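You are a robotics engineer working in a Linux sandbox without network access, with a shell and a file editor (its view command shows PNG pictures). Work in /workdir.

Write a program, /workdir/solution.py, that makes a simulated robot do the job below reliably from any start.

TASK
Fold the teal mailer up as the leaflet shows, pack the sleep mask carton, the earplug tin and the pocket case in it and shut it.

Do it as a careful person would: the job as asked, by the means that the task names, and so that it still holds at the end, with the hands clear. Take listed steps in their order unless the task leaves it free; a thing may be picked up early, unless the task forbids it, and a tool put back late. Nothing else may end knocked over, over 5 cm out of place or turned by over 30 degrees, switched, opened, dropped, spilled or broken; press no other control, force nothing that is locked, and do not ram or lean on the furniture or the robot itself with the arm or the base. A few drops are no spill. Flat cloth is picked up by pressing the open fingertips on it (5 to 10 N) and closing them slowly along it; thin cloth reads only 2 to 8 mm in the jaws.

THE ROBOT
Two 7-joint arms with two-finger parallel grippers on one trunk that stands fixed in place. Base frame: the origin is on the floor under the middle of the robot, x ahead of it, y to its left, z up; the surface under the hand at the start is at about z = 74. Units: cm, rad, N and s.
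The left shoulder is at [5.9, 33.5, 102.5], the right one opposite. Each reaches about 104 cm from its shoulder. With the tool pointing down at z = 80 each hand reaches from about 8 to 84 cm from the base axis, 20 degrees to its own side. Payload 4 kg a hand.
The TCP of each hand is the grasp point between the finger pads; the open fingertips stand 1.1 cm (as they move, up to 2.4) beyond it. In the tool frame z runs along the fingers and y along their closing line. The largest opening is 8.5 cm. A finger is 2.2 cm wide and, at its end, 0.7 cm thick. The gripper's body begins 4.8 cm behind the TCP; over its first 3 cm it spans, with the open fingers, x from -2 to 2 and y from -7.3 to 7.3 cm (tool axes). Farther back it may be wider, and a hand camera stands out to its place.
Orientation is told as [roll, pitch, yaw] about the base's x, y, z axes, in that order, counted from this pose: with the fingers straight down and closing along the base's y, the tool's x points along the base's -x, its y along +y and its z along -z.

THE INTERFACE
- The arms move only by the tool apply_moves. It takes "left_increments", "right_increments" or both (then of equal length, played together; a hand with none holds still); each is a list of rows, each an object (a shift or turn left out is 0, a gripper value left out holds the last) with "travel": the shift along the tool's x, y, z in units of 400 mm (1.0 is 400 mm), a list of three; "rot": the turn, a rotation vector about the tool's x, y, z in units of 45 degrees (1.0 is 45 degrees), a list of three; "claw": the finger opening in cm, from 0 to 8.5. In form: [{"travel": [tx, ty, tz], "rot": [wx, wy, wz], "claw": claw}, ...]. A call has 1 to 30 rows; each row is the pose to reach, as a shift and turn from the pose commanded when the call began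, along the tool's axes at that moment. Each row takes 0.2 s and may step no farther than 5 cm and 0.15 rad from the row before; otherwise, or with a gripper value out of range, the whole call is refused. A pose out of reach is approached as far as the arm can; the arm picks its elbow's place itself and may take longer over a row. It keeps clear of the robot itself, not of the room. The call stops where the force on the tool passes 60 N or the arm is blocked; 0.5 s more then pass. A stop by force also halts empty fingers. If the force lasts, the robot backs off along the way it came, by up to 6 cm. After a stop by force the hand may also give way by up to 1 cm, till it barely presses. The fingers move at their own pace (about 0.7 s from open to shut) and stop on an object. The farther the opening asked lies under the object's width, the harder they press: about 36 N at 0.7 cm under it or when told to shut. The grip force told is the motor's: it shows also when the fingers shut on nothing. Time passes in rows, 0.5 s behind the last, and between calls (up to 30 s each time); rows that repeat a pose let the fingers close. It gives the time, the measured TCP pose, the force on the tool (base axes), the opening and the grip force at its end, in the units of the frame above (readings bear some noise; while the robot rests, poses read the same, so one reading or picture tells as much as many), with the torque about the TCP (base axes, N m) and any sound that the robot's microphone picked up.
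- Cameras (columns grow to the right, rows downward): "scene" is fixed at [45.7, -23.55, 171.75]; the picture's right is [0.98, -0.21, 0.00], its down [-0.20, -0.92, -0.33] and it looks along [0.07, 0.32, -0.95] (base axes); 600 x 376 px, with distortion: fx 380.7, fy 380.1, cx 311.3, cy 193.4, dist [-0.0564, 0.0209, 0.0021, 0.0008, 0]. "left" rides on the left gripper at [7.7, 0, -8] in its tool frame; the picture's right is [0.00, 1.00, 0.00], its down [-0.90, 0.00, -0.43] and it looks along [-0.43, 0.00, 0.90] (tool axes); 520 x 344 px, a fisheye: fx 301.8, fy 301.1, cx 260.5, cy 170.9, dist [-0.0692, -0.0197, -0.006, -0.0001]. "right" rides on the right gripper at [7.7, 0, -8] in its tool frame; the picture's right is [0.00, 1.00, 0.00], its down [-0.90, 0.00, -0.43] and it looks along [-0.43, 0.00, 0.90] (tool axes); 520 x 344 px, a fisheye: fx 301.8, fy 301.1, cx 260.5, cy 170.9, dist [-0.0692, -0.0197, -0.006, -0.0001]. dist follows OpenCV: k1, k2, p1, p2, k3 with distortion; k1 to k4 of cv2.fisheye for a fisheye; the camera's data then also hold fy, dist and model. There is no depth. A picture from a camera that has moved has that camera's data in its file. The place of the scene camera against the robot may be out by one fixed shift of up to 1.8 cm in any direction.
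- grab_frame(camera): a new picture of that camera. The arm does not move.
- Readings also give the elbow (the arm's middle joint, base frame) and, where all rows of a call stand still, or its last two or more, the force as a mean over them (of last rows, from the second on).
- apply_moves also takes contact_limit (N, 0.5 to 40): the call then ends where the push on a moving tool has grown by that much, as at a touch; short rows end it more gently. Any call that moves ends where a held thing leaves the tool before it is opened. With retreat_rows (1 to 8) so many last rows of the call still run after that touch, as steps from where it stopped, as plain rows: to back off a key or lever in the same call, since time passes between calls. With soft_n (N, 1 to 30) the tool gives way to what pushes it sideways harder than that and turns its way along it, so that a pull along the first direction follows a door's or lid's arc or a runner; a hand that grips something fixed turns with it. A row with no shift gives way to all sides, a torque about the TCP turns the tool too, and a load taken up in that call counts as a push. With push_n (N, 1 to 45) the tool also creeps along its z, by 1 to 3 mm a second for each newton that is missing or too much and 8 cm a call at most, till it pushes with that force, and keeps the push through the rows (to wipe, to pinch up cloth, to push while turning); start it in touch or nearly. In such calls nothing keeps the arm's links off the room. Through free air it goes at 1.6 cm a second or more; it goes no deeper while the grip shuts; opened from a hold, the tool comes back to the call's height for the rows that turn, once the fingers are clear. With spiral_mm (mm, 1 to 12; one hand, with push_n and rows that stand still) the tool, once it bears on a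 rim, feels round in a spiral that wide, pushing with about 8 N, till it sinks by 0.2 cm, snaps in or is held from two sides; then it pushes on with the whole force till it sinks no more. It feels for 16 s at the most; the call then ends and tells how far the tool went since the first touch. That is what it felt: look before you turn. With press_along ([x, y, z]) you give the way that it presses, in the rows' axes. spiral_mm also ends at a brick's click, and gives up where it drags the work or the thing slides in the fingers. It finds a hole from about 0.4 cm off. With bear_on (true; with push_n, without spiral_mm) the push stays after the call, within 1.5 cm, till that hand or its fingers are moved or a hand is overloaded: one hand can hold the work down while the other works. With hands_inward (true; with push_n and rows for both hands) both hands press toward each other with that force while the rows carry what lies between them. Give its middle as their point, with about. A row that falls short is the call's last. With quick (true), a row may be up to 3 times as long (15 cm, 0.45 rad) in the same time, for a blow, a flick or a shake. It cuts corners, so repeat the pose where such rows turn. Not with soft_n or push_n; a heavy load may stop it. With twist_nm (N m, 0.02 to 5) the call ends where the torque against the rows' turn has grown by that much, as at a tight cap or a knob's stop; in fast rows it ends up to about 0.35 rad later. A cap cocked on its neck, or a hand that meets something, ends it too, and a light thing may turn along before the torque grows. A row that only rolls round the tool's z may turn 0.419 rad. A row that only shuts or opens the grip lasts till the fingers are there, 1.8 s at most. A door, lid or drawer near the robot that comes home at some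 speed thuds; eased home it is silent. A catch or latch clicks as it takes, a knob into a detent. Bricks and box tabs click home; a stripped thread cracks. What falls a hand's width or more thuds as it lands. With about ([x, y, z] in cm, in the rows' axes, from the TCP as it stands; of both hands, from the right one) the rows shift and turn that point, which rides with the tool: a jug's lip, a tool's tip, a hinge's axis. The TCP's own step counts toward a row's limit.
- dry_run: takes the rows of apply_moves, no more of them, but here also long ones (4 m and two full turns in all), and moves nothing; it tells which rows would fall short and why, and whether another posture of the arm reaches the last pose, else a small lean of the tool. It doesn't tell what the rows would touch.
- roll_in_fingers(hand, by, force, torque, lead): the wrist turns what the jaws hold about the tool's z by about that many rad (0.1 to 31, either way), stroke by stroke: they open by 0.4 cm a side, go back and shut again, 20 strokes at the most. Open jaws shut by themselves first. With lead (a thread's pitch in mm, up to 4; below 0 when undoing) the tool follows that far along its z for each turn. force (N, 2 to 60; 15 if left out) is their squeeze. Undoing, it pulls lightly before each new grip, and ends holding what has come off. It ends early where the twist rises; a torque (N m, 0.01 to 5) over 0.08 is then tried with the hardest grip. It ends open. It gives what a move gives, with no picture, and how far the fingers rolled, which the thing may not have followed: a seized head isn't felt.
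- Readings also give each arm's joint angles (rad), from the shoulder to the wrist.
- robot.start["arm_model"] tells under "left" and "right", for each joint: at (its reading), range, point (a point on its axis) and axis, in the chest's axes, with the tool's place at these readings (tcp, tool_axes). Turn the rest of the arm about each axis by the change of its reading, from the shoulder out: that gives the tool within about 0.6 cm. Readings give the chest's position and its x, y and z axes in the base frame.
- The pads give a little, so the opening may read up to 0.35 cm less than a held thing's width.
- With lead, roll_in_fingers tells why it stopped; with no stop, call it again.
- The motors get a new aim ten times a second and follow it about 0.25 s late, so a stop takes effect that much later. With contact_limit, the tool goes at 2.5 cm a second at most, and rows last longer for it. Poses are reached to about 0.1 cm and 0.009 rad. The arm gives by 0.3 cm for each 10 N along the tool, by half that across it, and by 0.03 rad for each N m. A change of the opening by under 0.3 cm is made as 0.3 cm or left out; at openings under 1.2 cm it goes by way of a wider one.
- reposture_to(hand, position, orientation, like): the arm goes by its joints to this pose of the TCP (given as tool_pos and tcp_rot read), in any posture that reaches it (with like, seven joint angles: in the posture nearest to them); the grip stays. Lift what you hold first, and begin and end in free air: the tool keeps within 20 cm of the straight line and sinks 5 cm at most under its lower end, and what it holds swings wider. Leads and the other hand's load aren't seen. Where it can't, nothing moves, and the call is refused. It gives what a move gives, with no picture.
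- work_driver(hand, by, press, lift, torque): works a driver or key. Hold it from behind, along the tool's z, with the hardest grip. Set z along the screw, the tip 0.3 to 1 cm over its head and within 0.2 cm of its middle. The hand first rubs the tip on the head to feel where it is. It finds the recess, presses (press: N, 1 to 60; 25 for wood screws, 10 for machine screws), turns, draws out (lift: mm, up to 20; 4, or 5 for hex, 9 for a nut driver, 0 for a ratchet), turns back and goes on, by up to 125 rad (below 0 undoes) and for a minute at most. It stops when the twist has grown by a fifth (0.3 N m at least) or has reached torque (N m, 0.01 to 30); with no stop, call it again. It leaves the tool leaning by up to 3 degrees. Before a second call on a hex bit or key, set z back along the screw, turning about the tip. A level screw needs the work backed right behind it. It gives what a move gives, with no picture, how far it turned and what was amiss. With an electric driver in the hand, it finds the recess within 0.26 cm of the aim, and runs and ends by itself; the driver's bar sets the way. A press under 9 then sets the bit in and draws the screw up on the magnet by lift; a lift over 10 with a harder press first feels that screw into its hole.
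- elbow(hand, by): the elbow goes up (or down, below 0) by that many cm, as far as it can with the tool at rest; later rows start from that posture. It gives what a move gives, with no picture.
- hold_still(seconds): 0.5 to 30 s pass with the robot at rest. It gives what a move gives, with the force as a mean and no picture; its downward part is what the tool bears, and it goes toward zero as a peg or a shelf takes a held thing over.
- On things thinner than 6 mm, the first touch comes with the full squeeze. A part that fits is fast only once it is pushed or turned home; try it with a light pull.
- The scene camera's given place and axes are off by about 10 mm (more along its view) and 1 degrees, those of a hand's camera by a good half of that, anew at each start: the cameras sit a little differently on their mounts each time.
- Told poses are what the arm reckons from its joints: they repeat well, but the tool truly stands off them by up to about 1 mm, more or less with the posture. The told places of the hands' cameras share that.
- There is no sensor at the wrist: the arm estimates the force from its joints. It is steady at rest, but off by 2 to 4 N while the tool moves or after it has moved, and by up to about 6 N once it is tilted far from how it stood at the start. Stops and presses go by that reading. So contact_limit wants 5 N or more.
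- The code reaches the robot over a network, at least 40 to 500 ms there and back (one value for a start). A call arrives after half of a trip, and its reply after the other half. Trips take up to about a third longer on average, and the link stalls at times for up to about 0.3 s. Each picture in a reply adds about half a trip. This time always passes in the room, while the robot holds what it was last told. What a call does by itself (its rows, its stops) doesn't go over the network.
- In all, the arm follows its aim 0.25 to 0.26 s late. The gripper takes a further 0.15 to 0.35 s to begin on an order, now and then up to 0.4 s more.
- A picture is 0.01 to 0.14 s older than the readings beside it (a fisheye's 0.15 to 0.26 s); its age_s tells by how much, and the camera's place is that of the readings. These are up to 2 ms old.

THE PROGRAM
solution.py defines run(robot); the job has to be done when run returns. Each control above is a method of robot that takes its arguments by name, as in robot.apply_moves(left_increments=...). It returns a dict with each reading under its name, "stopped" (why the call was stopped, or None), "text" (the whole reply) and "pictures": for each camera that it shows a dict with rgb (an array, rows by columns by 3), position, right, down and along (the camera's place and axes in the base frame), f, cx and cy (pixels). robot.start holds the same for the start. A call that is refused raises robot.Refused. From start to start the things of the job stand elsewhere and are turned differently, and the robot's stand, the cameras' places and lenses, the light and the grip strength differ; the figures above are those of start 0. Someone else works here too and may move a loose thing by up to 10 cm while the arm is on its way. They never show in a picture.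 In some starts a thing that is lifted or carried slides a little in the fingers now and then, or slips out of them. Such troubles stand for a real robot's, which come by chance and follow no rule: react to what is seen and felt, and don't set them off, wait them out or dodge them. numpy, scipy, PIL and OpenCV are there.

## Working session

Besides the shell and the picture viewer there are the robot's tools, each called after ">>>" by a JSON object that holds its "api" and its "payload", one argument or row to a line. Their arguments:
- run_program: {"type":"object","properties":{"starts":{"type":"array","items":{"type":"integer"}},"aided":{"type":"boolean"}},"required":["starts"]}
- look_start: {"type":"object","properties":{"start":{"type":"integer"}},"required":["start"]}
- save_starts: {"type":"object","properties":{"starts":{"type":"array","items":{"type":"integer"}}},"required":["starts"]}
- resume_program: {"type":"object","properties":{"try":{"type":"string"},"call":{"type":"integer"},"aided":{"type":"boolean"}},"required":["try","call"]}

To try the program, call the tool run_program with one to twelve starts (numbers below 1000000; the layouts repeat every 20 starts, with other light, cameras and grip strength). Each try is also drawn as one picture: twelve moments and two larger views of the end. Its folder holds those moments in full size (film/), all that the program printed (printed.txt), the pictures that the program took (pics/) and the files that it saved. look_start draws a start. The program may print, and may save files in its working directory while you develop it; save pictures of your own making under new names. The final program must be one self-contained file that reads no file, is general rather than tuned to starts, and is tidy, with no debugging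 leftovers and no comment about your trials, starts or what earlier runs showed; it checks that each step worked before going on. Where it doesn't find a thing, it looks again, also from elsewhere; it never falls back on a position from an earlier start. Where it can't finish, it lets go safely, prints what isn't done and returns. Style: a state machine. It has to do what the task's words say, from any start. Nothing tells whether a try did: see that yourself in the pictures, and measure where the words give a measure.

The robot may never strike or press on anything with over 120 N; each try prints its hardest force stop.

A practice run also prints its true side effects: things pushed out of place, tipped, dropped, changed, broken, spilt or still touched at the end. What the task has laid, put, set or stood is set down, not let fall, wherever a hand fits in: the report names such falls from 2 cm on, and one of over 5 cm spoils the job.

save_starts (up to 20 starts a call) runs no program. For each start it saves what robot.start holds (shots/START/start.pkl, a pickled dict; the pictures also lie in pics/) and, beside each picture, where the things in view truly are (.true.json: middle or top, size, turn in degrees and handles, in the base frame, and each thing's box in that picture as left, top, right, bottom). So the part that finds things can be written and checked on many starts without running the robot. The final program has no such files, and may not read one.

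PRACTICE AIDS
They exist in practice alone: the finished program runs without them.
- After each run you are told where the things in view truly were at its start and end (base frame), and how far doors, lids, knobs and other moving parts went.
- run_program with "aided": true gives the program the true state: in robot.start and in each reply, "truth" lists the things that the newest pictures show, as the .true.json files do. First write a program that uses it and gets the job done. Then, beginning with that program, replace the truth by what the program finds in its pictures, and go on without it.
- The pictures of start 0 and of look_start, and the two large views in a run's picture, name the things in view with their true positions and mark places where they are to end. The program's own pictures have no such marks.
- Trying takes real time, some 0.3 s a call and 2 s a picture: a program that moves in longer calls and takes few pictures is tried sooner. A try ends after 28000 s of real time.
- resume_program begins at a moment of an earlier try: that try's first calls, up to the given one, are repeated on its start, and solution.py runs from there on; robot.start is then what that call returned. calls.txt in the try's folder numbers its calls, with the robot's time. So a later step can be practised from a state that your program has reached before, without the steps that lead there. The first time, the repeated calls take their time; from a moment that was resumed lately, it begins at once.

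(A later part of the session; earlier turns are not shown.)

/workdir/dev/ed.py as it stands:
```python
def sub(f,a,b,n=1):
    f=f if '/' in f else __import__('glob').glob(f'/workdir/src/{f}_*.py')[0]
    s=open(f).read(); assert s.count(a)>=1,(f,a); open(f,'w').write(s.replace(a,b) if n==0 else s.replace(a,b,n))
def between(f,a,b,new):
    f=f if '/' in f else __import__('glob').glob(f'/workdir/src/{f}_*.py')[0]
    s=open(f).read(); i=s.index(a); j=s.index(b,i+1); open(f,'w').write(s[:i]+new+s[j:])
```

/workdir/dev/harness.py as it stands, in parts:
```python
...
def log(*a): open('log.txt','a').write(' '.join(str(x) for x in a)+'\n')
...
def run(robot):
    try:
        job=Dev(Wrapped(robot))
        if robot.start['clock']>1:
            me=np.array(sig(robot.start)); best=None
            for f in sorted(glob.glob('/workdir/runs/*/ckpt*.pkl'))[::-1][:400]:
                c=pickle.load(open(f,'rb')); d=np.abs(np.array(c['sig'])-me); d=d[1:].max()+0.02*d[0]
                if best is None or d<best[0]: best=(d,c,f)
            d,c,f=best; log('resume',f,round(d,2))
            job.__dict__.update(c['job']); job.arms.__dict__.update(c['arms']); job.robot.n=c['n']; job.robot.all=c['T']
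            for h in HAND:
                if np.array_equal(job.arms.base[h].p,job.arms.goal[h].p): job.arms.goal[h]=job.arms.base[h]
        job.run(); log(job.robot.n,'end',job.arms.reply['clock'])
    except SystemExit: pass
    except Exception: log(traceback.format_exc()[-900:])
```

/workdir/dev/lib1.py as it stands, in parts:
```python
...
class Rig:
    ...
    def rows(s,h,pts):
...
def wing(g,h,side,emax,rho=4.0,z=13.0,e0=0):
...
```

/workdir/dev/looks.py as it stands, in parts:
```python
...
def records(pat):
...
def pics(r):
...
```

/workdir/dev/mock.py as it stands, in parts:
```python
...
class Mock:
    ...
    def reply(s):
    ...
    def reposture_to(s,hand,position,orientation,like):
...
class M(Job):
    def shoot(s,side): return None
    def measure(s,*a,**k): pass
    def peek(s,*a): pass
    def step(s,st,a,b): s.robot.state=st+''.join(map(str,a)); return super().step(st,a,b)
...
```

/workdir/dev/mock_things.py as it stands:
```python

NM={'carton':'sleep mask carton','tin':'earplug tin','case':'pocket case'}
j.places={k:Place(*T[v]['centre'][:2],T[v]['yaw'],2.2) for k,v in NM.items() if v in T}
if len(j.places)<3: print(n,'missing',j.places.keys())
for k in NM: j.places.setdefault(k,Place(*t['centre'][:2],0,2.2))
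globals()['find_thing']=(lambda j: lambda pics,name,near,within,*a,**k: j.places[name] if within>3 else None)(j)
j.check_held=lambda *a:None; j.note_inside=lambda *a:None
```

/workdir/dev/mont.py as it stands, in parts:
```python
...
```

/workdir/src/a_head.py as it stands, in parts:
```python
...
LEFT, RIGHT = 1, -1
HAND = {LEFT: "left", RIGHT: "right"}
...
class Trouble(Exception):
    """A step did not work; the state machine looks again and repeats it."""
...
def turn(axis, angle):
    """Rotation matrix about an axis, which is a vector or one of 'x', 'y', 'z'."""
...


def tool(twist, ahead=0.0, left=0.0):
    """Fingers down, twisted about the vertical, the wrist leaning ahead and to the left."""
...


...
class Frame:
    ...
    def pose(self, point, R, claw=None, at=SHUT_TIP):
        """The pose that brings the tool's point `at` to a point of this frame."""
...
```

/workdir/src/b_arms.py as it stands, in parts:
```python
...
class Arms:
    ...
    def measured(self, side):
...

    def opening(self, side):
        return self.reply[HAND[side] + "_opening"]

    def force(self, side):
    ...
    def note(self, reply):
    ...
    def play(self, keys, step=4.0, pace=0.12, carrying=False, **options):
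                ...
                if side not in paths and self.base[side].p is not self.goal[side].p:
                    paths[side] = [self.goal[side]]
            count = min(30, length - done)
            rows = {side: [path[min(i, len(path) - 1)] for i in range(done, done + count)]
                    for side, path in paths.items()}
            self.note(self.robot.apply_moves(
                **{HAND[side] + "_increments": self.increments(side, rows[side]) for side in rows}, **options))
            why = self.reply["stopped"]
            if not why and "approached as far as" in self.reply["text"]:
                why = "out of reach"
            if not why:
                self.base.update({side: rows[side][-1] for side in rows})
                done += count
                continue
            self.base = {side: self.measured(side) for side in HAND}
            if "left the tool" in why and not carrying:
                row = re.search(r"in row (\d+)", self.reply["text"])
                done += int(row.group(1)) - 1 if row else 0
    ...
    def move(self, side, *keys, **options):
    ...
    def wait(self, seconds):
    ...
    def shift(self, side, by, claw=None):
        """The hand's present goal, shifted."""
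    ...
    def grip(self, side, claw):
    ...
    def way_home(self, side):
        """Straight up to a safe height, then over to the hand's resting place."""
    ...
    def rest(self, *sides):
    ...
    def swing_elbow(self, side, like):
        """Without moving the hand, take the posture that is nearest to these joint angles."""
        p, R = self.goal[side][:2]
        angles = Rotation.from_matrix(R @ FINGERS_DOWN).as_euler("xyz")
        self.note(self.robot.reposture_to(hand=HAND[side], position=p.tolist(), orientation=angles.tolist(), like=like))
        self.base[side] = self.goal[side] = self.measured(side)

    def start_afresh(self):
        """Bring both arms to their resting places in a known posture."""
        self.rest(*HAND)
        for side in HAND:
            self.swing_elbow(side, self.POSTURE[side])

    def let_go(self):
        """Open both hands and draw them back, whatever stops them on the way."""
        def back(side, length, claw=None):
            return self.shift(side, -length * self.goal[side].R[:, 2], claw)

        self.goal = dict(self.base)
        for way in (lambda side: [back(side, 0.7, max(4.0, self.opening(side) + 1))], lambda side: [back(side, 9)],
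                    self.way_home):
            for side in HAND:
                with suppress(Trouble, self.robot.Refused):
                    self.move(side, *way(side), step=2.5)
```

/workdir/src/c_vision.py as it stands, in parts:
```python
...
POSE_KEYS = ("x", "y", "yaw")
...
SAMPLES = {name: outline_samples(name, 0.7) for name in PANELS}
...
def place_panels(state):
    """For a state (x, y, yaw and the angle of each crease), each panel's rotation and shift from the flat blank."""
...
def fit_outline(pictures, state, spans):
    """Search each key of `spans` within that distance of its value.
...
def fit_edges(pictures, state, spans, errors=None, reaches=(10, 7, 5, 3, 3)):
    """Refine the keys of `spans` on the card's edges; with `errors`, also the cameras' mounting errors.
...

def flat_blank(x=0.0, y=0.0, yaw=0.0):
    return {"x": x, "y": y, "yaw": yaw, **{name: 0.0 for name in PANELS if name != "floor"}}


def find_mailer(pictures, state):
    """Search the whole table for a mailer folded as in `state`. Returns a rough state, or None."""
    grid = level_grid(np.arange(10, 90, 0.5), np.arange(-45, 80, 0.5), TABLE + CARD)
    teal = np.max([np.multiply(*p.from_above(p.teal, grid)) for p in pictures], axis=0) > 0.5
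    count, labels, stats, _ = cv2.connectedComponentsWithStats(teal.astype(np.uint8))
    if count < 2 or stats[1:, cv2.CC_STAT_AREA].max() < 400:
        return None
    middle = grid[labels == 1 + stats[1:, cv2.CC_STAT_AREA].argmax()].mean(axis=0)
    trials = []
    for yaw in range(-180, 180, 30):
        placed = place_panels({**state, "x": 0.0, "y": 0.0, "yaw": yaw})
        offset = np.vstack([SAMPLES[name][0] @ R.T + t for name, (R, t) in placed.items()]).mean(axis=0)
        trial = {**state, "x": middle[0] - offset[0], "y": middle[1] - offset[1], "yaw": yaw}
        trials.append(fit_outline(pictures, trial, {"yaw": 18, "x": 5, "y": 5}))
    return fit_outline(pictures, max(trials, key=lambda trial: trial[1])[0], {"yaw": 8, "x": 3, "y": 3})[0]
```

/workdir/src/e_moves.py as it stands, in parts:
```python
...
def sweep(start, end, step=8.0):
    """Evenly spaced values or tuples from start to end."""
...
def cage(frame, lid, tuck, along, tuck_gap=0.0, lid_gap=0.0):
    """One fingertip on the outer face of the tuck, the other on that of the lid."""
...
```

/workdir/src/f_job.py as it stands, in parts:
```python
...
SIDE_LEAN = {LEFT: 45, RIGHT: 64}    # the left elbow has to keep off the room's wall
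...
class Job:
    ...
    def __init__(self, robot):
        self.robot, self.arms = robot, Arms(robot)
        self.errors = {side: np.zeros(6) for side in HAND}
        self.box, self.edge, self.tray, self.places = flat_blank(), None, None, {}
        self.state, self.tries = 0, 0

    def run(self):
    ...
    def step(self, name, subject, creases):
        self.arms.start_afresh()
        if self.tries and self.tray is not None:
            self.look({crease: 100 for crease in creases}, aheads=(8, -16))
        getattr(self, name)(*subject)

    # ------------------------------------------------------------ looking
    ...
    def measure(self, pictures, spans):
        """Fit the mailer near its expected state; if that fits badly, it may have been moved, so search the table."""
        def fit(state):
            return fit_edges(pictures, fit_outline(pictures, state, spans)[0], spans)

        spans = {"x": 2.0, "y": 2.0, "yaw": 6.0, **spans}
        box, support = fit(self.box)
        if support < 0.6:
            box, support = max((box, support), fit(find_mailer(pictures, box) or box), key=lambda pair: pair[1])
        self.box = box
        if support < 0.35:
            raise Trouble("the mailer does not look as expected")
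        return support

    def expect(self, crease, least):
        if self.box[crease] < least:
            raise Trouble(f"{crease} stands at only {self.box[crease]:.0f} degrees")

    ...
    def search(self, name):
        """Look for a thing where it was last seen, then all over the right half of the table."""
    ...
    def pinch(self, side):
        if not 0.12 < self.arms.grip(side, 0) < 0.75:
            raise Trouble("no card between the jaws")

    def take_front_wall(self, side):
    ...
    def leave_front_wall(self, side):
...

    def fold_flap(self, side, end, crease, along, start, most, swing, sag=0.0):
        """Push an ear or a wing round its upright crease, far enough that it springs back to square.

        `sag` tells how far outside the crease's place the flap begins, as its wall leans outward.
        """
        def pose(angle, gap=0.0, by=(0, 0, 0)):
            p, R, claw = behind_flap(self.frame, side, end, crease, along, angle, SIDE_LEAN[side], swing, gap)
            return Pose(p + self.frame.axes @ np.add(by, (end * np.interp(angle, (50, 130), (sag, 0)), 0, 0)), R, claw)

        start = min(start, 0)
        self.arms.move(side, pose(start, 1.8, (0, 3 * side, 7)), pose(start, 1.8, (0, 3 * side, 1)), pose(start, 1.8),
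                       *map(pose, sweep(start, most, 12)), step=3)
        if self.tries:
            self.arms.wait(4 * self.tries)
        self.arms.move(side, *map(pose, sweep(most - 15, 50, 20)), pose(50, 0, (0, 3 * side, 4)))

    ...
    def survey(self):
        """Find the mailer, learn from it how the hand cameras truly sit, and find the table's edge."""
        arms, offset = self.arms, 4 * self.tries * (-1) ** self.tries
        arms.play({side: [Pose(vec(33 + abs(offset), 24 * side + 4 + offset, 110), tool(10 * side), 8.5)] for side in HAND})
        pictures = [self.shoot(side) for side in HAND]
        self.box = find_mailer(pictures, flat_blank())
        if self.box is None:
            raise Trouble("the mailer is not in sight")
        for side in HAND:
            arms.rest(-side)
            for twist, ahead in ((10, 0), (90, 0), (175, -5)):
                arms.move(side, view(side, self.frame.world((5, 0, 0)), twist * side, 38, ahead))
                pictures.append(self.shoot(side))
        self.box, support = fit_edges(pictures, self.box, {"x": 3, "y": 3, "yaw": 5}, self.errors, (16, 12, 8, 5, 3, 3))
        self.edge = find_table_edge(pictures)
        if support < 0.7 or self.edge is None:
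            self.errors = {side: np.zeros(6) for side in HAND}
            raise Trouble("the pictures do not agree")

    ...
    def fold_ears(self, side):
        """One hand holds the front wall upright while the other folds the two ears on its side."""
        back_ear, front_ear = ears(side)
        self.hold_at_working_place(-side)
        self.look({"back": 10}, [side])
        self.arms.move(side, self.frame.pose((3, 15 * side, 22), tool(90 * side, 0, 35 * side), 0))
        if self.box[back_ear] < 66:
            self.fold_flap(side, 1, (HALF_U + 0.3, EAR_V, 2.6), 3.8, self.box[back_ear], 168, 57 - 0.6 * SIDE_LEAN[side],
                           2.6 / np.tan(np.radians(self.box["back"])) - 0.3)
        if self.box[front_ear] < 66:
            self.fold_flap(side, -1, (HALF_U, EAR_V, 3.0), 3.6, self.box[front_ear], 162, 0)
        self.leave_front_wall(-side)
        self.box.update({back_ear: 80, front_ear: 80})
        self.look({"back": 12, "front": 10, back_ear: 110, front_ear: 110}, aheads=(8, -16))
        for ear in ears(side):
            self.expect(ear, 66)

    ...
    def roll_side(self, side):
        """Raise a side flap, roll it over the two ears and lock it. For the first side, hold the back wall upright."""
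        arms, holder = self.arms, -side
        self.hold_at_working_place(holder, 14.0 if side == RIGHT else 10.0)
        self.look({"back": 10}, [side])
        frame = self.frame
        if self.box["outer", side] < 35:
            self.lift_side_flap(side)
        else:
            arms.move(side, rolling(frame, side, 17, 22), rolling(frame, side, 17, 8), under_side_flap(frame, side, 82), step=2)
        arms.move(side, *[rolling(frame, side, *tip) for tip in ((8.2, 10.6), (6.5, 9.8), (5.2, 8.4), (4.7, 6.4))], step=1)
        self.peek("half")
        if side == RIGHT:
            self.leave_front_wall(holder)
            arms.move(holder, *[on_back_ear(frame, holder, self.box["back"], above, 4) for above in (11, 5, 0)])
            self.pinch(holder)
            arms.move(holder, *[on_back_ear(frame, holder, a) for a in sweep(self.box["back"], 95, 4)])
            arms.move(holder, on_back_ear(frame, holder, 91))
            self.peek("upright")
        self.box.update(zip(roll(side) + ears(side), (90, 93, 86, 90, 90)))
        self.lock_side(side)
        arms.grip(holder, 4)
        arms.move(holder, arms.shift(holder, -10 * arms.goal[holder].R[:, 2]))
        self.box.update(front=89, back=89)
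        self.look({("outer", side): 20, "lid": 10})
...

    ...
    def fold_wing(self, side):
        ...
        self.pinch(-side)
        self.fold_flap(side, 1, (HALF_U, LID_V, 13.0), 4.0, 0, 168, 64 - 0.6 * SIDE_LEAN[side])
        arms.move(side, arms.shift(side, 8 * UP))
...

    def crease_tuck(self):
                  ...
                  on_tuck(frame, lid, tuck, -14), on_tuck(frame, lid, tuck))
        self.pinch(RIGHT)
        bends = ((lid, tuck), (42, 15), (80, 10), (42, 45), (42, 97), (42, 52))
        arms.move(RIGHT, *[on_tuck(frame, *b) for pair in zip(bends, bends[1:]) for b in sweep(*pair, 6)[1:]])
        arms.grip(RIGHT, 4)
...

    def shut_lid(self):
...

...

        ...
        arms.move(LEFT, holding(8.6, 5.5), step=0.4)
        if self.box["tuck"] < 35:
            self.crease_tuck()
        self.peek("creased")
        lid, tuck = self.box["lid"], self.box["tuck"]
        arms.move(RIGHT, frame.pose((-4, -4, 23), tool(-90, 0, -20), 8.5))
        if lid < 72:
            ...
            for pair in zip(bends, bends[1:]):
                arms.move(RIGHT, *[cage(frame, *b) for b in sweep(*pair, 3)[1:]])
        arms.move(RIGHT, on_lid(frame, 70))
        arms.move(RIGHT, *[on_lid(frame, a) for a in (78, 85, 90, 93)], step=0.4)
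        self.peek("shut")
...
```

```bash
cd /workdir; python3 - <<'E'
exec(open('dev/ed.py').read())
sub('b','''            if not why and "approached as far as" in self.reply["text"]:
''','''            short = re.findall(r"short by ([\\d.]+) cm and ([\\d.]+) rad", self.reply["text"])
            if not why and any(float(cm) > 0.8 or float(rad) > 0.12 for cm, rad in short):
''')
between('b','        self.note(self.robot.reposture_to(','    def start_afresh','''        for _ in range(4):
            with suppress(self.robot.Refused):
                self.note(self.robot.reposture_to(hand=HAND[side], position=p.tolist(), orientation=angles.tolist(),
                                                  like=like))
                self.base[side] = self.goal[side] = self.measured(side)
                return
        raise Trouble("the arm finds no way into its posture")

''')
between('b','    def start_afresh','    def let_go','''    def start_afresh(self, *sides):
        """Bring these arms to their resting places in a known posture."""
        self.rest(*sides)
        for side in sides:
            self.swing_elbow(side, self.POSTURE[side])

''')
s=open('src/b_arms.py').read(); i=s.index('    def let_go')
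open('src/b_arms.py','w').write(s[:i]+'''    def pinches(self, side):
        return 0.12 < self.opening(side) < 0.75

    def let_go(self):
        """Open the hands and draw them back, whatever stops them on the way; one that pinches the card goes last."""
        self.goal = dict(self.base)
        for side in sorted(HAND, key=self.pinches):
            for length in (0.7, 11.0):
                with suppress(Trouble, self.robot.Refused):
                    claw = max(3.0, self.opening(side) + 1) if length < 1 and self.opening(side) > 0.12 else None
                    self.move(side, self.shift(side, -length * self.goal[side].R[:, 2], claw), step=2.5)
        for side in HAND:
            with suppress(Trouble, self.robot.Refused):
                self.move(side, *self.way_home(side), step=2.5)


''')
sub('f','arms.start_afresh()','arms.start_afresh(*HAND)',0)
sub('f','''        if not 0.12 < self.arms.grip(side, 0) < 0.75:
''','''        self.arms.grip(side, 0)
        if not self.arms.pinches(side):
''')
sub('f','''            self.leave_front_wall(holder)
            arms.move(holder, *[on_back_ear''','''            self.leave_front_wall(holder)
            arms.start_afresh(holder)
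            arms.move(holder, *[on_back_ear''')
sub('f','''        if self.tries:
            self.arms.wait(4 * self.tries)
''','''        self.arms.wait(hold + 2 * self.tries)
''')
sub('f','def fold_flap(self, side, end, crease, along, start, most, swing, sag=0.0):','def fold_flap(self, side, end, crease, along, start, most, swing, hold, sag=0.0):')
sub('f','''far enough that it springs back to square.''','''so far and for so long that it springs back to square.''')
sub('f','''57 - 0.6 * SIDE_LEAN[side],
''','''57 - 0.6 * SIDE_LEAN[side], 18,
''')
sub('f','self.box[front_ear], 162, 0)','self.box[front_ear], 162, 0, 18)')
sub('f','64 - 0.6 * SIDE_LEAN[side])','64 - 0.6 * SIDE_LEAN[side], 2)')
sub('f','self.box.update({back_ear: 80, front_ear: 80})','self.box.update({back_ear: 87, front_ear: 87})')
E
grep -n "def shut_lid" -A12 src/f_job.py | head -5; grep -h "far as" runs/0[4-8]*/log.txt | cut -c1-220 | sed 's/[0-9.]\+/N/g' | sort | uniq -c | sort -rn | head
```

```text
535:    def shut_lid(self):
536-        """The left hand holds the box down; the right one steers the tuck in behind the front wall."""
537-        arms, frame, R = self.arms, self.frame, tool(180, 0, 60)
538-
539-        def holding(v, z):
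      3    ! ['right hand out of reach, approached as far as the arm can: row N (row N: joint N at its end (N is at the shoulder); short by N cm and N rad)']
      2    ! N ['left hand out of reach, approached as far as the arm can: row N']
      1    ! ['right hand out of reach, approached as far as the arm can: row N (row N: joint N, N at its end (N is at the shoulder); short by N cm and N rad)']
      1    ! N ['right hand out of reach, approached as far as the arm can: row N (row N: the arm would meet the other arm; short by N cm and N rad)']
      1    ! N ['left hand out of reach, approached as far as the arm can: row N (row N: the arm would meet the other arm; short by N cm and N rad)']
      1    ! N ['left hand out of reach, approached as far as the arm can: row N (row N: the arm would meet the other arm; short by N cm and N rad)', 'stops so far: N, the hardest at N N']
      1    ! N ['left hand out of reach, approached as far as the arm can: row N (row N: joint N, N at its end (N is at the shoulder); short by N cm and N rad)']
      1    ! N ["left hand out of reach, approached as far as the arm can: row N (row N: the arm can't take that pose from this posture; short by N cm and N rad)"]
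```

```bash
cd /workdir; python3 - <<'E'
exec(open('dev/ed.py').read())
between('b','            short = re.findall','                why = "out of reach"','''            if not why and "as far as the arm can" in self.reply["text"] and not all(
                    self.is_at(side, rows[side][-1]) for side in rows):
''')
sub('b','''    def opening(self, side):''','''    def is_at(self, side, pose):
        now = self.measured(side)
        return np.linalg.norm(now.p - pose.p) < 1.3 and Rotation.from_matrix(now.R.T @ pose.R).magnitude() < 0.12

    def opening(self, side):''')
between('f','    def shut_lid(self):','        if self.box["tuck"] < 35:','''    def hold_down(self):
        """The left hand, nearly level, bears on the top of the left wall, where it is clear of the lid and its wing."""
        def holding(v, z):
            return self.frame.pose((3.2, v, z), tool(180, 0, 80), 0, (0, 0.7, 2.4))

        self.arms.move(LEFT, holding(16, 22), holding(16, 12), holding(11, 7.6), holding(8.25, 7.4))
        self.arms.move(LEFT, holding(8.25, 5.5), step=0.4)
        self.check_hold()

    def check_hold(self):
        if self.arms.force(LEFT)[2] < 6:
            raise Trouble("the left hand does not bear on the box")

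    def shut_lid(self):
        """The left hand holds the box down; the right one steers the tuck in behind the front wall."""
        arms, frame = self.arms, self.frame
        self.hold_down()
        self.peek("held")
''')
sub('f','''        self.pinch(RIGHT)
        bends =''','''        self.pinch(RIGHT)
        self.check_hold()
        bends =''')
sub('f','''        self.peek("creased")
''','''        self.peek("creased")
        self.check_hold()
''')
sub('f','''                arms.move(RIGHT, *[cage(frame, *b) for b in sweep(*pair, 3)[1:]])
''','''                arms.move(RIGHT, *[cage(frame, *b) for b in sweep(*pair, 3)[1:]])
                self.check_hold()
''')
E
python3 - <<'E'
exec(open('/workdir/src/a_head.py').read())
R=tool(180,0,80); print(R.round(2), np.sign(R[2,1]))
E
python3 dev/mock.py "[6,10,8,1]" | grep -v "is folded"; python3 dev/mock.py "[10]" shut_lid | cut -c1-100 | head -6
```

```text
[[ 1.   -0.    0.  ]
 [-0.   -0.17 -0.98]
 [ 0.    0.98 -0.17]] 1.0
6 e19 end(45,13) t746: [square_up y62@3] [raise_front_wall arms13@11] [fold_ears1 y65@10] [roll_side1 y62@7] [shut_lid y63@3]
10 e32 end(47,15) t768: [square_up y59@9] [raise_front_wall y59@0 arms15@11] [raise_back_wall y59@0] [crease_back_wall y59@0] [fold_ears1 y66@10] [fold_ears-1 y59@19] [roll_side-1 y59@41] [roll_side1 y64@7] [shut_lid y65@3]
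8 e22 end(45,10) t709: [roll_side1 y59@9] [shut_lid y61@3]
1 e22 end(45,10) t725: [square_up y59@3] [roll_side1 y59@9] [shut_lid y61@3]
10 e32 end(47,15) t768: [square_up y59@9] [raise_front_wall y59@0 arms15@11] [raise_back_wall y59@0]
The mailer is folded, packed and shut.
283 [ 41.  50. 102.] [ 14.2  37.5 143.5] [-0.4  0.2  0.   1.7 -0.   1.2  2. ] 0.0 | [ 43. -38. 102.]
286 [50.2 26.1 81.1] [ 41.5  51.  116.2] [-0.5  1.2  0.1  1.6 -1.1  1.6  1.3] 0.0 | [ 43. -38. 102.]
287 [50.2 26.1 79.2] [ 41.9  51.3 114.5] [-0.5  1.3  0.1  1.5 -1.1  1.6  1.3] 0.0 | [ 43. -38. 102.]
288 [50.2 26.1 79.2] [ 41.9  51.3 114.5] [-0.5  1.3  0.1  1.5 -1.1  1.6  1.3] 0 | [52.9 -6.2 96. ] [
```

```bash
cd /workdir; python3 - <<'E'
exec(open('dev/ed.py').read())
sub('f','(0, 0.7, 2.4))','(0, -0.7, 2.4))')
sub('f','holding(16, 22), holding(16, 12), holding(11, 7.6), holding(8.25, 7.4))','holding(12.5, 24), holding(11, 7.6), holding(8.25, 7.4))')
E
python3 dev/mock.py "[6,10]" | grep -v "is folded"; dev/mk "PEEK=['shut']; STOP=None; TRUTH=False; HALT=True; CAMS=('scene','left','right')"
```

```text
6 e19 end(45,13) t746: [square_up y62@3] [raise_front_wall arms13@11] [fold_ears1 y65@10] [roll_side1 y62@7] [shut_lid y60@3]
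10 e32 end(47,15) t768: [square_up y59@9] [raise_front_wall y59@0 arms15@11] [raise_back_wall y59@0] [crease_back_wall y59@0] [fold_ears1 y66@10] [fold_ears-1 y59@19] [roll_side-1 y59@41] [roll_side1 y64@7] [shut_lid y62@3]
```

>>> {"api": "resume_program", "payload": {
  "try": "080_start6",
  "call": 377,
  "aided": true
}}

```text
start 6: the program ran to its end; ended at 948 s after 38 calls; force stops 0; side effects: none; picture: runs/081_start6/film.png
truly, at the start (base frame, cm): teal mailer middle [41.0, 30.4, 74.1], turned -86.0 degrees; sleep mask carton middle [46.2, -4.3, 75.3], turned -78.0 degrees; teal mailer inside top [41.4, 30.4, 74.3], turned -86.0 degrees; earplug tin middle [38.8, -5.6, 75.3], turned -90.0 degrees; pocket case middle [32.0, -7.1, 75.3], turned -74.0 degrees; teal mailer left lid wing middle [57.8, 41.5, 74.1], turned to 0.0 degrees (shut 90.0, open 0.0); teal mailer lid middle [58.4, 31.5, 74.1], turned to -0.0 degrees (shut 90.0, open 0.0); order tray middle [39.3, -5.5, 74.5], turned -80.0 degrees; teal mailer left back ear middle [48.9, 41.9, 74.1], turned to 0.0 degrees (shut 90.0, open 0.0); teal mailer back wall middle [49.8, 30.9, 74.1], turned to -0.0 degrees (shut 90.0, open 0.0); teal mailer tuck flap middle [66.6, 32.0, 74.1], turned to -0.0 degrees (shut 90.0, open 0.0); teal mailer left outer wall middle [40.2, 42.3, 74.1], turned to -0.0 degrees (shut 90.0, open 0.0); teal mailer right inner wall middle [42.2, 11.5, 74.1], turned to 0.0 degrees (shut 90.0, open 0.0); teal mailer right lid wing middle [59.0, 21.5, 74.1], turned to 0.0 degrees (shut 90.0, open 0.0); teal mailer left wall top middle [40.0, 45.8, 74.1], turned to 0.0 degrees (shut 90.0, open 0.0); leaflet middle [82.3, 28.4, 87.3], turned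 -105.0 degrees
truly, at the end (base frame, cm): teal mailer left wall top middle [44.8, 22.1, 80.4], turned to 93.0 degrees (shut 90.0, open 0.0); teal mailer left outer wall middle [44.8, 22.5, 77.3], turned to 89.6 degrees (shut 90.0, open 0.0); teal mailer left lid wing middle [44.9, 21.3, 77.9], turned to 89.0 degrees (shut 90.0, open 0.0); teal mailer left inner wall middle [44.8, 21.7, 77.3], turned to 86.4 degrees (shut 90.0, open 0.0); teal mailer lid middle [44.9, 13.6, 80.2], turned to 91.5 degrees (shut 90.0, open 0.0); order tray middle [39.3, -5.5, 74.5], turned -80.0 degrees; teal mailer front wall middle [39.1, 13.6, 77.3], turned to 89.3 degrees (shut 90.0, open 0.0); teal mailer tuck flap middle [39.4, 13.6, 77.2], turned to 88.1 degrees (shut 90.0, open 0.0); teal mailer back wall middle [50.4, 13.6, 77.3], turned to 90.9 degrees (shut 90.0, open 0.0)
truly, parts that move: teal mailer left lid wing turns from 90 (shut) to 0 (open) degrees: 0 at the start, 0 to 171.1 on the way, 89 at the end; teal mailer lid turns from 90 (shut) to 0 (open) degrees: -0 at the start, -1 to 91.5 on the way, 91.5 at the end; teal mailer left back ear turns from 90 (shut) to 0 (open) degrees: 0 at the start, -16.6 to 152.4 on the way, 90 at the end; teal mailer back wall turns from 90 (shut) to 0 (open) degrees: -0 at the start, -0 to 146.1 on the way, 90.9 at the end; teal mailer tuck flap turns from 90 (shut) to 0 (open) degrees: -0 at the start, -1 to 104.6 on the way, 88.1 at the end; teal mailer left outer wall turns from 90 (shut) to 0 (open) degrees: -0 at the start, -0.1 to 90.4 on the way, 89.6 at the end; teal mailer right inner wall turns from 90 (shut) to 0 (open) degrees: 0 at the start, 0 to 109.1 on the way, 87.1 at the end; teal mailer right lid wing turns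 from 90 (shut) to 0 (open) degrees: 0 at the start, -0.8 to 164.2 on the way, 89 at the end
The mailer is folded, packed and shut.
```

```bash
cd /workdir; dev/lg 1 0 | cut -c1-250; ls runs/081_start6/pics | grep png | tr '\n' ' '; F=$(ls runs/081_start6/pics/*.png | grep -v 000_ | sed -n '1p;2p;4p;5p;7p;8p'); python3 dev/mont.py /tmp/m.png 2 0.9 $F
```

```text
runs/081_start6
resume /workdir/runs/080_start6/ckpt0377.pkl 0.0
377 == shut_lid () try0 t=868
  385 held |l[3.3 8.1 7. ] F[ 1.  2. 24.] o0.00 [44.8, 13.7, 74.1] 0 t 0 lbe90 BA90 
  395 creased |l[3.4 8.1 6.9] F[ 3.  0. 22.] o0.00 [44.8, 13.6, 74.1] 0 t 0 LI40 TU43 rw88 
   ! 403 ['stopped in row 4 (right hand): the held thing left the tool; the commanded pose is now the measured one']
  409 shut |l[3.4 8.1 6.9] F[ 4. -1. 23.] o0.00 |r[-5.   3.7  6.3] F[ 1. -0.  4.] o6.04 [44.9, 13.6, 74.1] 0 t 0 TU88 LI92 
  414 look [44.6 13.7  0.3] err [nan nan nan] sup 0.85 LI 88/92
415 end 947.8
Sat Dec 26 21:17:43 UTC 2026
432_scene.png 433_left.png 434_right.png 442_scene.png 443_left.png 444_right.png 456_scene.png 457_left.png 458_right.png 462_left.png 463_right.png 
```

View /tmp/m.png

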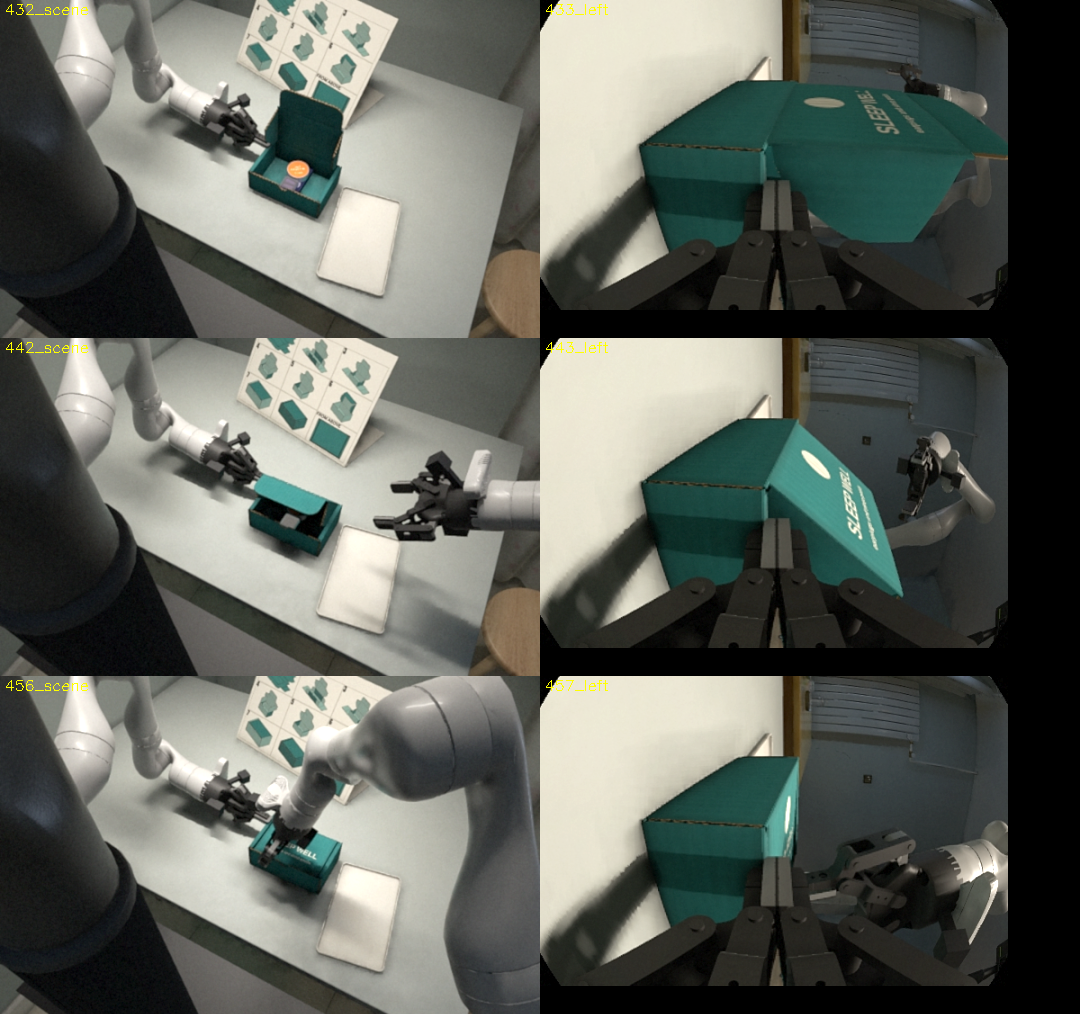

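```bash
cd /workdir; python3 - <<'E'
exec(open('dev/ed.py').read())
sub('c','''def flat_blank(''','''def fit_mailer(pictures, expected, before, spans):
    """Fit near the expected state. If that fits badly, the mailer may have been moved, or still be as it was before."""
    spans = {"x": 2.0, "y": 2.0, "yaw": 6.0, **spans}
    near = fit_outline(pictures, expected, spans)
    state, support = fit_edges(pictures, near[0], spans)
    if support > 0.62:
        return state, support
    fits = [near]
    for guess in (expected, before):
        for dx, dy in ((0, 0), (8, 0), (-8, 0), (0, 8), (0, -8)):
            moved = {**guess, "x": expected["x"] + dx, "y": expected["y"] + dy, "yaw": expected["yaw"]}
            fits.append(fit_outline(pictures, fit_outline(pictures, moved, {"x": 7, "y": 7, "yaw": 25})[0], spans))
    return fit_edges(pictures, max(fits, key=lambda fit: fit[1])[0], spans)


def flat_blank(''')
between('f','        """Fit the mailer near its expected state; if that','    def expect','''        box, support = fit_mailer(pictures, self.box, self.before, spans)
        if support < 0.45:
            raise Trouble("the mailer does not look as expected")
        self.box = box
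        return support

''')
sub('f','''        self.state, self.tries = 0, 0
''','''        self.before, self.state, self.tries = self.box, 0, 0
''')
sub('f','''        getattr(self, name)(*subject)
''','''        self.before = dict(self.box)
        getattr(self, name)(*subject)
''')
sub('f','''        self.box = find_mailer(pictures, flat_blank())
        if self.box is None:
            raise Trouble("the mailer is not in sight")
''','''        self.box = find_mailer(pictures)
''')
sub('c','''def find_mailer(pictures, state):
    """Search the whole table for a mailer folded as in `state`. Returns a rough state, or None."""
''','''def find_mailer(pictures):
    """Search the whole table for the flat blank. Returns its rough state."""
''')
sub('c','''< 400:
        return None
''','''< 400:
        raise Trouble("the mailer is not in sight")
''')
between('c','        placed = place_panels({**state, "x": 0.0','        trials.append(fit_outline(pictures, trial, {"yaw": 18','''        offset = turn("z", yaw) @ np.vstack([points for points, _, _ in SAMPLES.values()]).mean(axis=0)
        trial = flat_blank(*(middle - offset)[:2], yaw)
''')
E
cat > /tmp/t.py <<'E'
exec(open('/workdir/dev/looks.py').read())
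rng=np.random.default_rng(0)
R=[r for r in records('080_start[06]')]
for r in R[::2]:
    P=pics(r); t=r['truth']; a=rng.uniform(0,6.28); d=rng.uniform(5,11)
    e={**r['prior']}; e['x']+=d*np.cos(a); e['y']+=d*np.sin(a); e['yaw']+=rng.uniform(-20,20); t0=time.process_time()
    st,s=fit_mailer(P,e,e,r['spans'])
    print(r['file'][-22:-4],r['state'],len(P),np.array([st[k]-r['fit'][k] for k in POSE_KEYS]).round(1),round(s,2),'%.1fs'%(time.process_time()-t0))
r=dict(R[-1]); before=r['fit']
for ns,sp in (((403,404),{'lid':50}),((415,416,418,419),{'lid':100,'tuck':100})):
    r['pics']=[(n,0) for n in ns]; st,s=fit_mailer(pics(r),{**before,'lid':90,'tuck':88},before,sp); print({k:round(st[k],1) for k in ('x','y','yaw','lid','tuck')},s)
E
python3 /tmp/t.py
```

```text
80_start0/look0045 square_up 2 [ 0.  0. -0.] 0.94 0.9s
80_start0/look0063 raise_front_wall 1 [-0.  0. -0.] 0.73 0.5s
80_start0/look0103 raise_back_wall 2 [-0.  0. -0.] 0.74 1.7s
80_start0/look0129 fold_ears 1 [ 0. -0.  0.] 0.86 0.9s
80_start0/look0152 fold_ears 1 [ 0.1  0.  -0.2] 0.73 0.1s
80_start0/look0176 roll_side 1 [ 0. -0. -0.] 0.76 0.9s
80_start0/look0234 roll_side 4 [-0.  0.  0.] 0.83 5.4s
80_start0/look0273 roll_side 2 [ 0. -0.  0.] 0.84 1.9s
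80_start0/look0389 fold_wing 2 [ 0. -0.  0.] 0.82 2.2s
80_start0/look0432 shut_lid 2 [0. 0. 0.] 0.81 1.8s
80_start6/look0053 square_up 2 [-0.  0. -0.] 0.93 0.9s
80_start6/look0079 raise_front_wall 2 [ 0.  0. -0.] 0.95 1.9s
80_start6/look0119 crease_back_wall 2 [0. 0. 0.] 0.95 2.3s
80_start6/look0141 fold_ears 4 [ 0. -0.  0.] 0.88 4.5s
80_start6/look0165 fold_ears 4 [-0. -0. -0.] 0.82 0.6s
80_start6/look0216 roll_side 2 [ 0. -0.  0.] 0.82 1.8s
80_start6/look0258 roll_side 2 [-0.  0.  0.] 0.86 1.9s
80_start6/look0349 fold_wing 2 [-0.  0. -0.] 0.85 1.5s
80_start6/look0376 fold_wing 2 [-0.  0.  0.] 0.81 2.2s
80_start6/look0465 shut_lid 4 [-0.  0. -0.] 0.55 4.2s
{'x': np.float64(57.2), 'y': np.float64(12.7), 'yaw': np.float64(-181.7), 'lid': np.float64(35.5), 'tuck': 88} 0.6923076923076923
{'x': np.float64(57.3), 'y': np.float64(12.6), 'yaw': np.float64(-181.5), 'lid': np.float64(35.2), 'tuck': np.float64(118.4)} 0.5208053691275167
```

```bash
cd /workdir; cat > /tmp/t.py <<'E'
exec(open('/workdir/dev/looks.py').read())
r=[r for r in records('080_start6') if '0376' in r['file']][0]; before=r['fit']
for ns,sp in (((403,404),{'lid':50}),((415,416,418,419),{'lid':100,'tuck':100})):
    r['pics']=[(n,0) for n in ns]; st,s=fit_mailer(pics(r),{**before,'lid':90,'tuck':88},before,sp); print({k:round(st[k],1) for k in ('x','y','yaw','lid','tuck')},s)
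E
python3 /tmp/t.py; python3 - <<'E'
exec(open('/workdir/dev/ed.py').read())
sub('/workdir/dev/harness.py',"job.__dict__.update(c['job']); job.arms","job.__dict__.update(c['job']); job.before=dict(job.box); job.arms")
E
dev/mk "PEEK=[]; STOP='pack'; TRUTH=False; HALT=True; CAMS=('left','right')"
```

```text
{'x': np.float64(57.2), 'y': np.float64(12.7), 'yaw': np.float64(-1.4), 'lid': np.float64(34.8), 'tuck': 0.0} 0.8552036199095022
{'x': np.float64(57.2), 'y': np.float64(12.6), 'yaw': np.float64(-1.4), 'lid': np.float64(34.4), 'tuck': np.float64(0.9)} 0.8038976857490865
```

>>> {"api": "resume_program", "payload": {
  "try": "080_start8",
  "call": 152,
  "aided": true
}}

```text
start 8: the program ran to its end; ended at 693 s after 145 calls; force stops 0; side effects: none; picture: runs/082_start8/film.png
truly, at the start (base frame, cm): teal mailer middle [37.2, 19.8, 74.1], turned -117.0 degrees; sleep mask carton middle [41.5, -17.2, 75.3], turned 111.0 degrees; teal mailer inside top [37.6, 19.6, 74.3], turned -117.0 degrees; earplug tin middle [48.6, -14.8, 75.3], turned 99.0 degrees; pocket case middle [55.1, -12.1, 75.3], turned 115.0 degrees; order tray middle [48.1, -14.9, 74.5], turned 109.0 degrees; teal mailer left back ear middle [49.9, 25.8, 74.1], turned to 0.0 degrees (shut 90.0, open 0.0); teal mailer left outer wall middle [42.6, 30.6, 74.1], turned to -0.0 degrees (shut 90.0, open 0.0); teal mailer left wall top middle [44.1, 33.7, 74.1], turned to 0.0 degrees (shut 90.0, open 0.0); teal mailer left inner wall middle [45.7, 36.7, 74.1], turned to 0.0 degrees (shut 90.0, open 0.0); teal mailer back wall middle [45.1, 15.9, 74.1], turned to -0.0 degrees (shut 90.0, open 0.0); teal mailer left lid wing middle [57.3, 21.0, 74.1], turned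 to 0.0 degrees (shut 90.0, open 0.0); teal mailer left front ear middle [34.4, 33.5, 74.1], turned to -0.0 degrees (shut 90.0, open 0.0); teal mailer lid middle [52.8, 12.0, 74.1], turned to -0.0 degrees (shut 90.0, open 0.0); teal mailer front wall middle [29.4, 23.7, 74.1], turned to 0.0 degrees (shut 90.0, open 0.0); teal mailer right lid wing middle [48.4, 3.0, 74.1], turned to 0.0 degrees (shut 90.0, open 0.0)
truly, at the end (base frame, cm): teal mailer middle [45.0, 9.9, 74.1], turned -90.0 degrees; sleep mask carton middle [41.5, -17.2, 75.3], turned 111.0 degrees; teal mailer inside top [45.4, 9.9, 74.3], turned -90.0 degrees; earplug tin middle [48.1, -15.3, 75.3], turned 102.0 degrees; pocket case middle [55.1, -12.1, 75.3], turned 115.0 degrees; teal mailer left lid wing middle [50.8, 20.0, 86.0], turned to 0.8 degrees (shut 90.0, open 0.0); teal mailer right lid wing middle [50.9, -0.1, 86.0], turned to -1.2 degrees (shut 90.0, open 0.0); teal mailer tuck flap middle [51.1, 9.9, 94.2], turned to 0.7 degrees (shut 90.0, open 0.0); teal mailer left wall top middle [45.0, 18.5, 80.4], turned to 93.1 degrees (shut 90.0, open 0.0); teal mailer right wall top middle [45.0, 1.4, 80.4], turned to 92.8 degrees (shut 90.0, open 0.0); teal mailer lid middle [50.9, 9.9, 85.9], turned to -0.9 degrees (shut 90.0, open 0.0); teal mailer left outer wall middle [45.0, 18.8, 77.3], turned to 89.6 degrees (shut 90.0, open 0.0); teal mailer right outer wall middle [45.0, 1.1, 77.3], turned to 89.6 degrees (shut 90.0, open 0.0); teal mailer left inner wall middle [45.0, 18.1, 77.3], turned to 86.2 degrees (shut 90.0, open 0.0); teal mailer right inner wall middle [45.0, 1.8, 77.3], turned to 86.5 degrees (shut 90.0, open 0.0); teal mailer front wall middle [39.4, 9.9, 77.3],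 turned to 90.1 degrees (shut 90.0, open 0.0)
truly, parts that move: teal mailer left back ear turns from 90 (shut) to 0 (open) degrees: 0 at the start, -18.1 to 156.8 on the way, 89.5 at the end; teal mailer left outer wall turns from 90 (shut) to 0 (open) degrees: -0 at the start, -0.2 to 90.4 on the way, 89.6 at the end; teal mailer left wall top turns from 90 (shut) to 0 (open) degrees: 0 at the start, -0.6 to 98.7 on the way, 93.1 at the end; teal mailer left inner wall turns from 90 (shut) to 0 (open) degrees: 0 at the start, 0 to 109.7 on the way, 86.2 at the end; teal mailer back wall turns from 90 (shut) to 0 (open) degrees: -0 at the start, -1.4 to 146.9 on the way, 89 at the end; teal mailer left lid wing turns from 90 (shut) to 0 (open) degrees: 0 at the start, 0 to 1 on the way, 0.8 at the end; teal mailer left front ear turns from 90 (shut) to 0 (open) degrees: -0 at the start, -48.5 to 149.7 on the way, 89.5 at the end; teal mailer lid turns from 90 (shut) to 0 (open) degrees: -0 at the start, -1.2 to 3.4 on the way, -0.9 at the end
```

```bash
cd /workdir; dev/lg 1 0 | cut -c1-250; for d in 080_start6 080_start10; do grep "look.*[lr]be" runs/$d/log.txt | sed 's/.*sup//' | head -5; done
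```

```text
runs/082_start8
resume /workdir/runs/080_start8/ckpt0152.pkl 0.0
152 == fold_ears (1,) try0 t=339
  160 look [45.3 16.5  0.7] err [ 0.3 -0.2  0.7] sup 0.73 BA 71/70
  175 look [45.2 16.6  0. ] err [ 0.1 -0.1  0. ] sup 0.82 lbe 92/94 lfe 93/90
176 == fold_ears (-1,) try0 t=422
  185 look [45.4 16.6 -0.4] err [ 0.4  0.  -0.4] sup 0.72 BA 62/60
  201 look [45.  16.4 -0.3] err [ 0.  -0.2 -0.3] sup 0.84 rbe 93/94 rfe 96/94
202 == roll_side (-1,) try0 t=511
  211 look [45.4 16.8  0.1] err [0.3 0.2 0.1] sup 0.78 BA 65/64
   ! 240 ['heard: click, click']
  252 look [45.1 16.7  0.8] err [-0.2 -0.1 -0.2] sup 0.72 LI -2/-1 ro 90/90
253 == roll_side (1,) try0 t=611
  261 look [45.  10.  -0.6] err [-0.1  0.1 -0.6] sup 0.62 BA 90/89
   ! 274 ['stopped in row 1 (left hand): the held thing left the tool; the commanded pose is now the measured one']
   ! 277 ['stopped in row 1 (left hand): the held thing left the tool; the commanded pose is now the measured one']
   ! 284 ['heard: click, click']
  296 look [44.9  9.9  0.1] err [-0.1 -0.   0.1] sup 0.79 LI -1/-1 lo 90/90
297 == pack ('carton',) try0 t=693
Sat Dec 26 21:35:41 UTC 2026
 0.85 rbe 0/10
 0.95 LI 0/1 lbe -8/-8 rbe -8/-6
 0.88 lbe 80/78 lfe 80/80
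 0.88 rbe 81/79 rfe 87/86
 0.89 LI 5/4 lbe -12/-10 FR 85/86
 0.91 lbe 85/82 lfe 77/78
 0.88 rbe 80/77 rfe 85/83
```

```bash
cd /workdir; python3 - <<'E'
exec(open('dev/ed.py').read())
sub('f','SIDE_LEAN[side], 18,','SIDE_LEAN[side], 15,')
sub('f','162, 0, 18)','162, 0, 15)')
sub('f','self.box[back_ear] < 66','self.box[back_ear] < 80')
sub('f','self.box[front_ear] < 66','self.box[front_ear] < 80')
sub('f','self.expect(ear, 66)','self.expect(ear, 80)')
sub('f','{back_ear: 87, front_ear: 87}','{back_ear: 90, front_ear: 90}')
E
cat > dev/sum <<'E'
#!/usr/bin/env python3
import sys,glob,re
for d in sorted(glob.glob(f'/workdir/runs/{sys.argv[1]}*')):
    L=open(d+'/log.txt').read().split('\n'); print(d.split('/')[-1],[l for l in L if ' end ' in l or 'Error' in l][-1:])
    for l in L:
        bad='TROUBLE' in l or 'far as' in l or 'limit at' in l or 'blocked' in l or 'thud' in l or 'Traceback' in l
        if ' look ' in l:
            e=re.search(r'err \[(.*?)\]',l).group(1).split(); e=[abs(float(x)) for x in e]
            bad=e[0]>0.45 or e[1]>0.45 or e[2]>1.6 or float(re.search(r'sup ([\d.]+)',l).group(1))<0.6
            bad|=any(abs(int(a)-int(b))>7 for a,b in re.findall(r' (-?\d+)/(-?\d+)',l))
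        if bad: print('   ',l.strip()[:230])
E
chmod +x dev/sum; dev/mk "PEEK=[]; STOP=None; TRUTH=False; HALT=False; CAMS=('left','right')"
```

```text
(no output)
```

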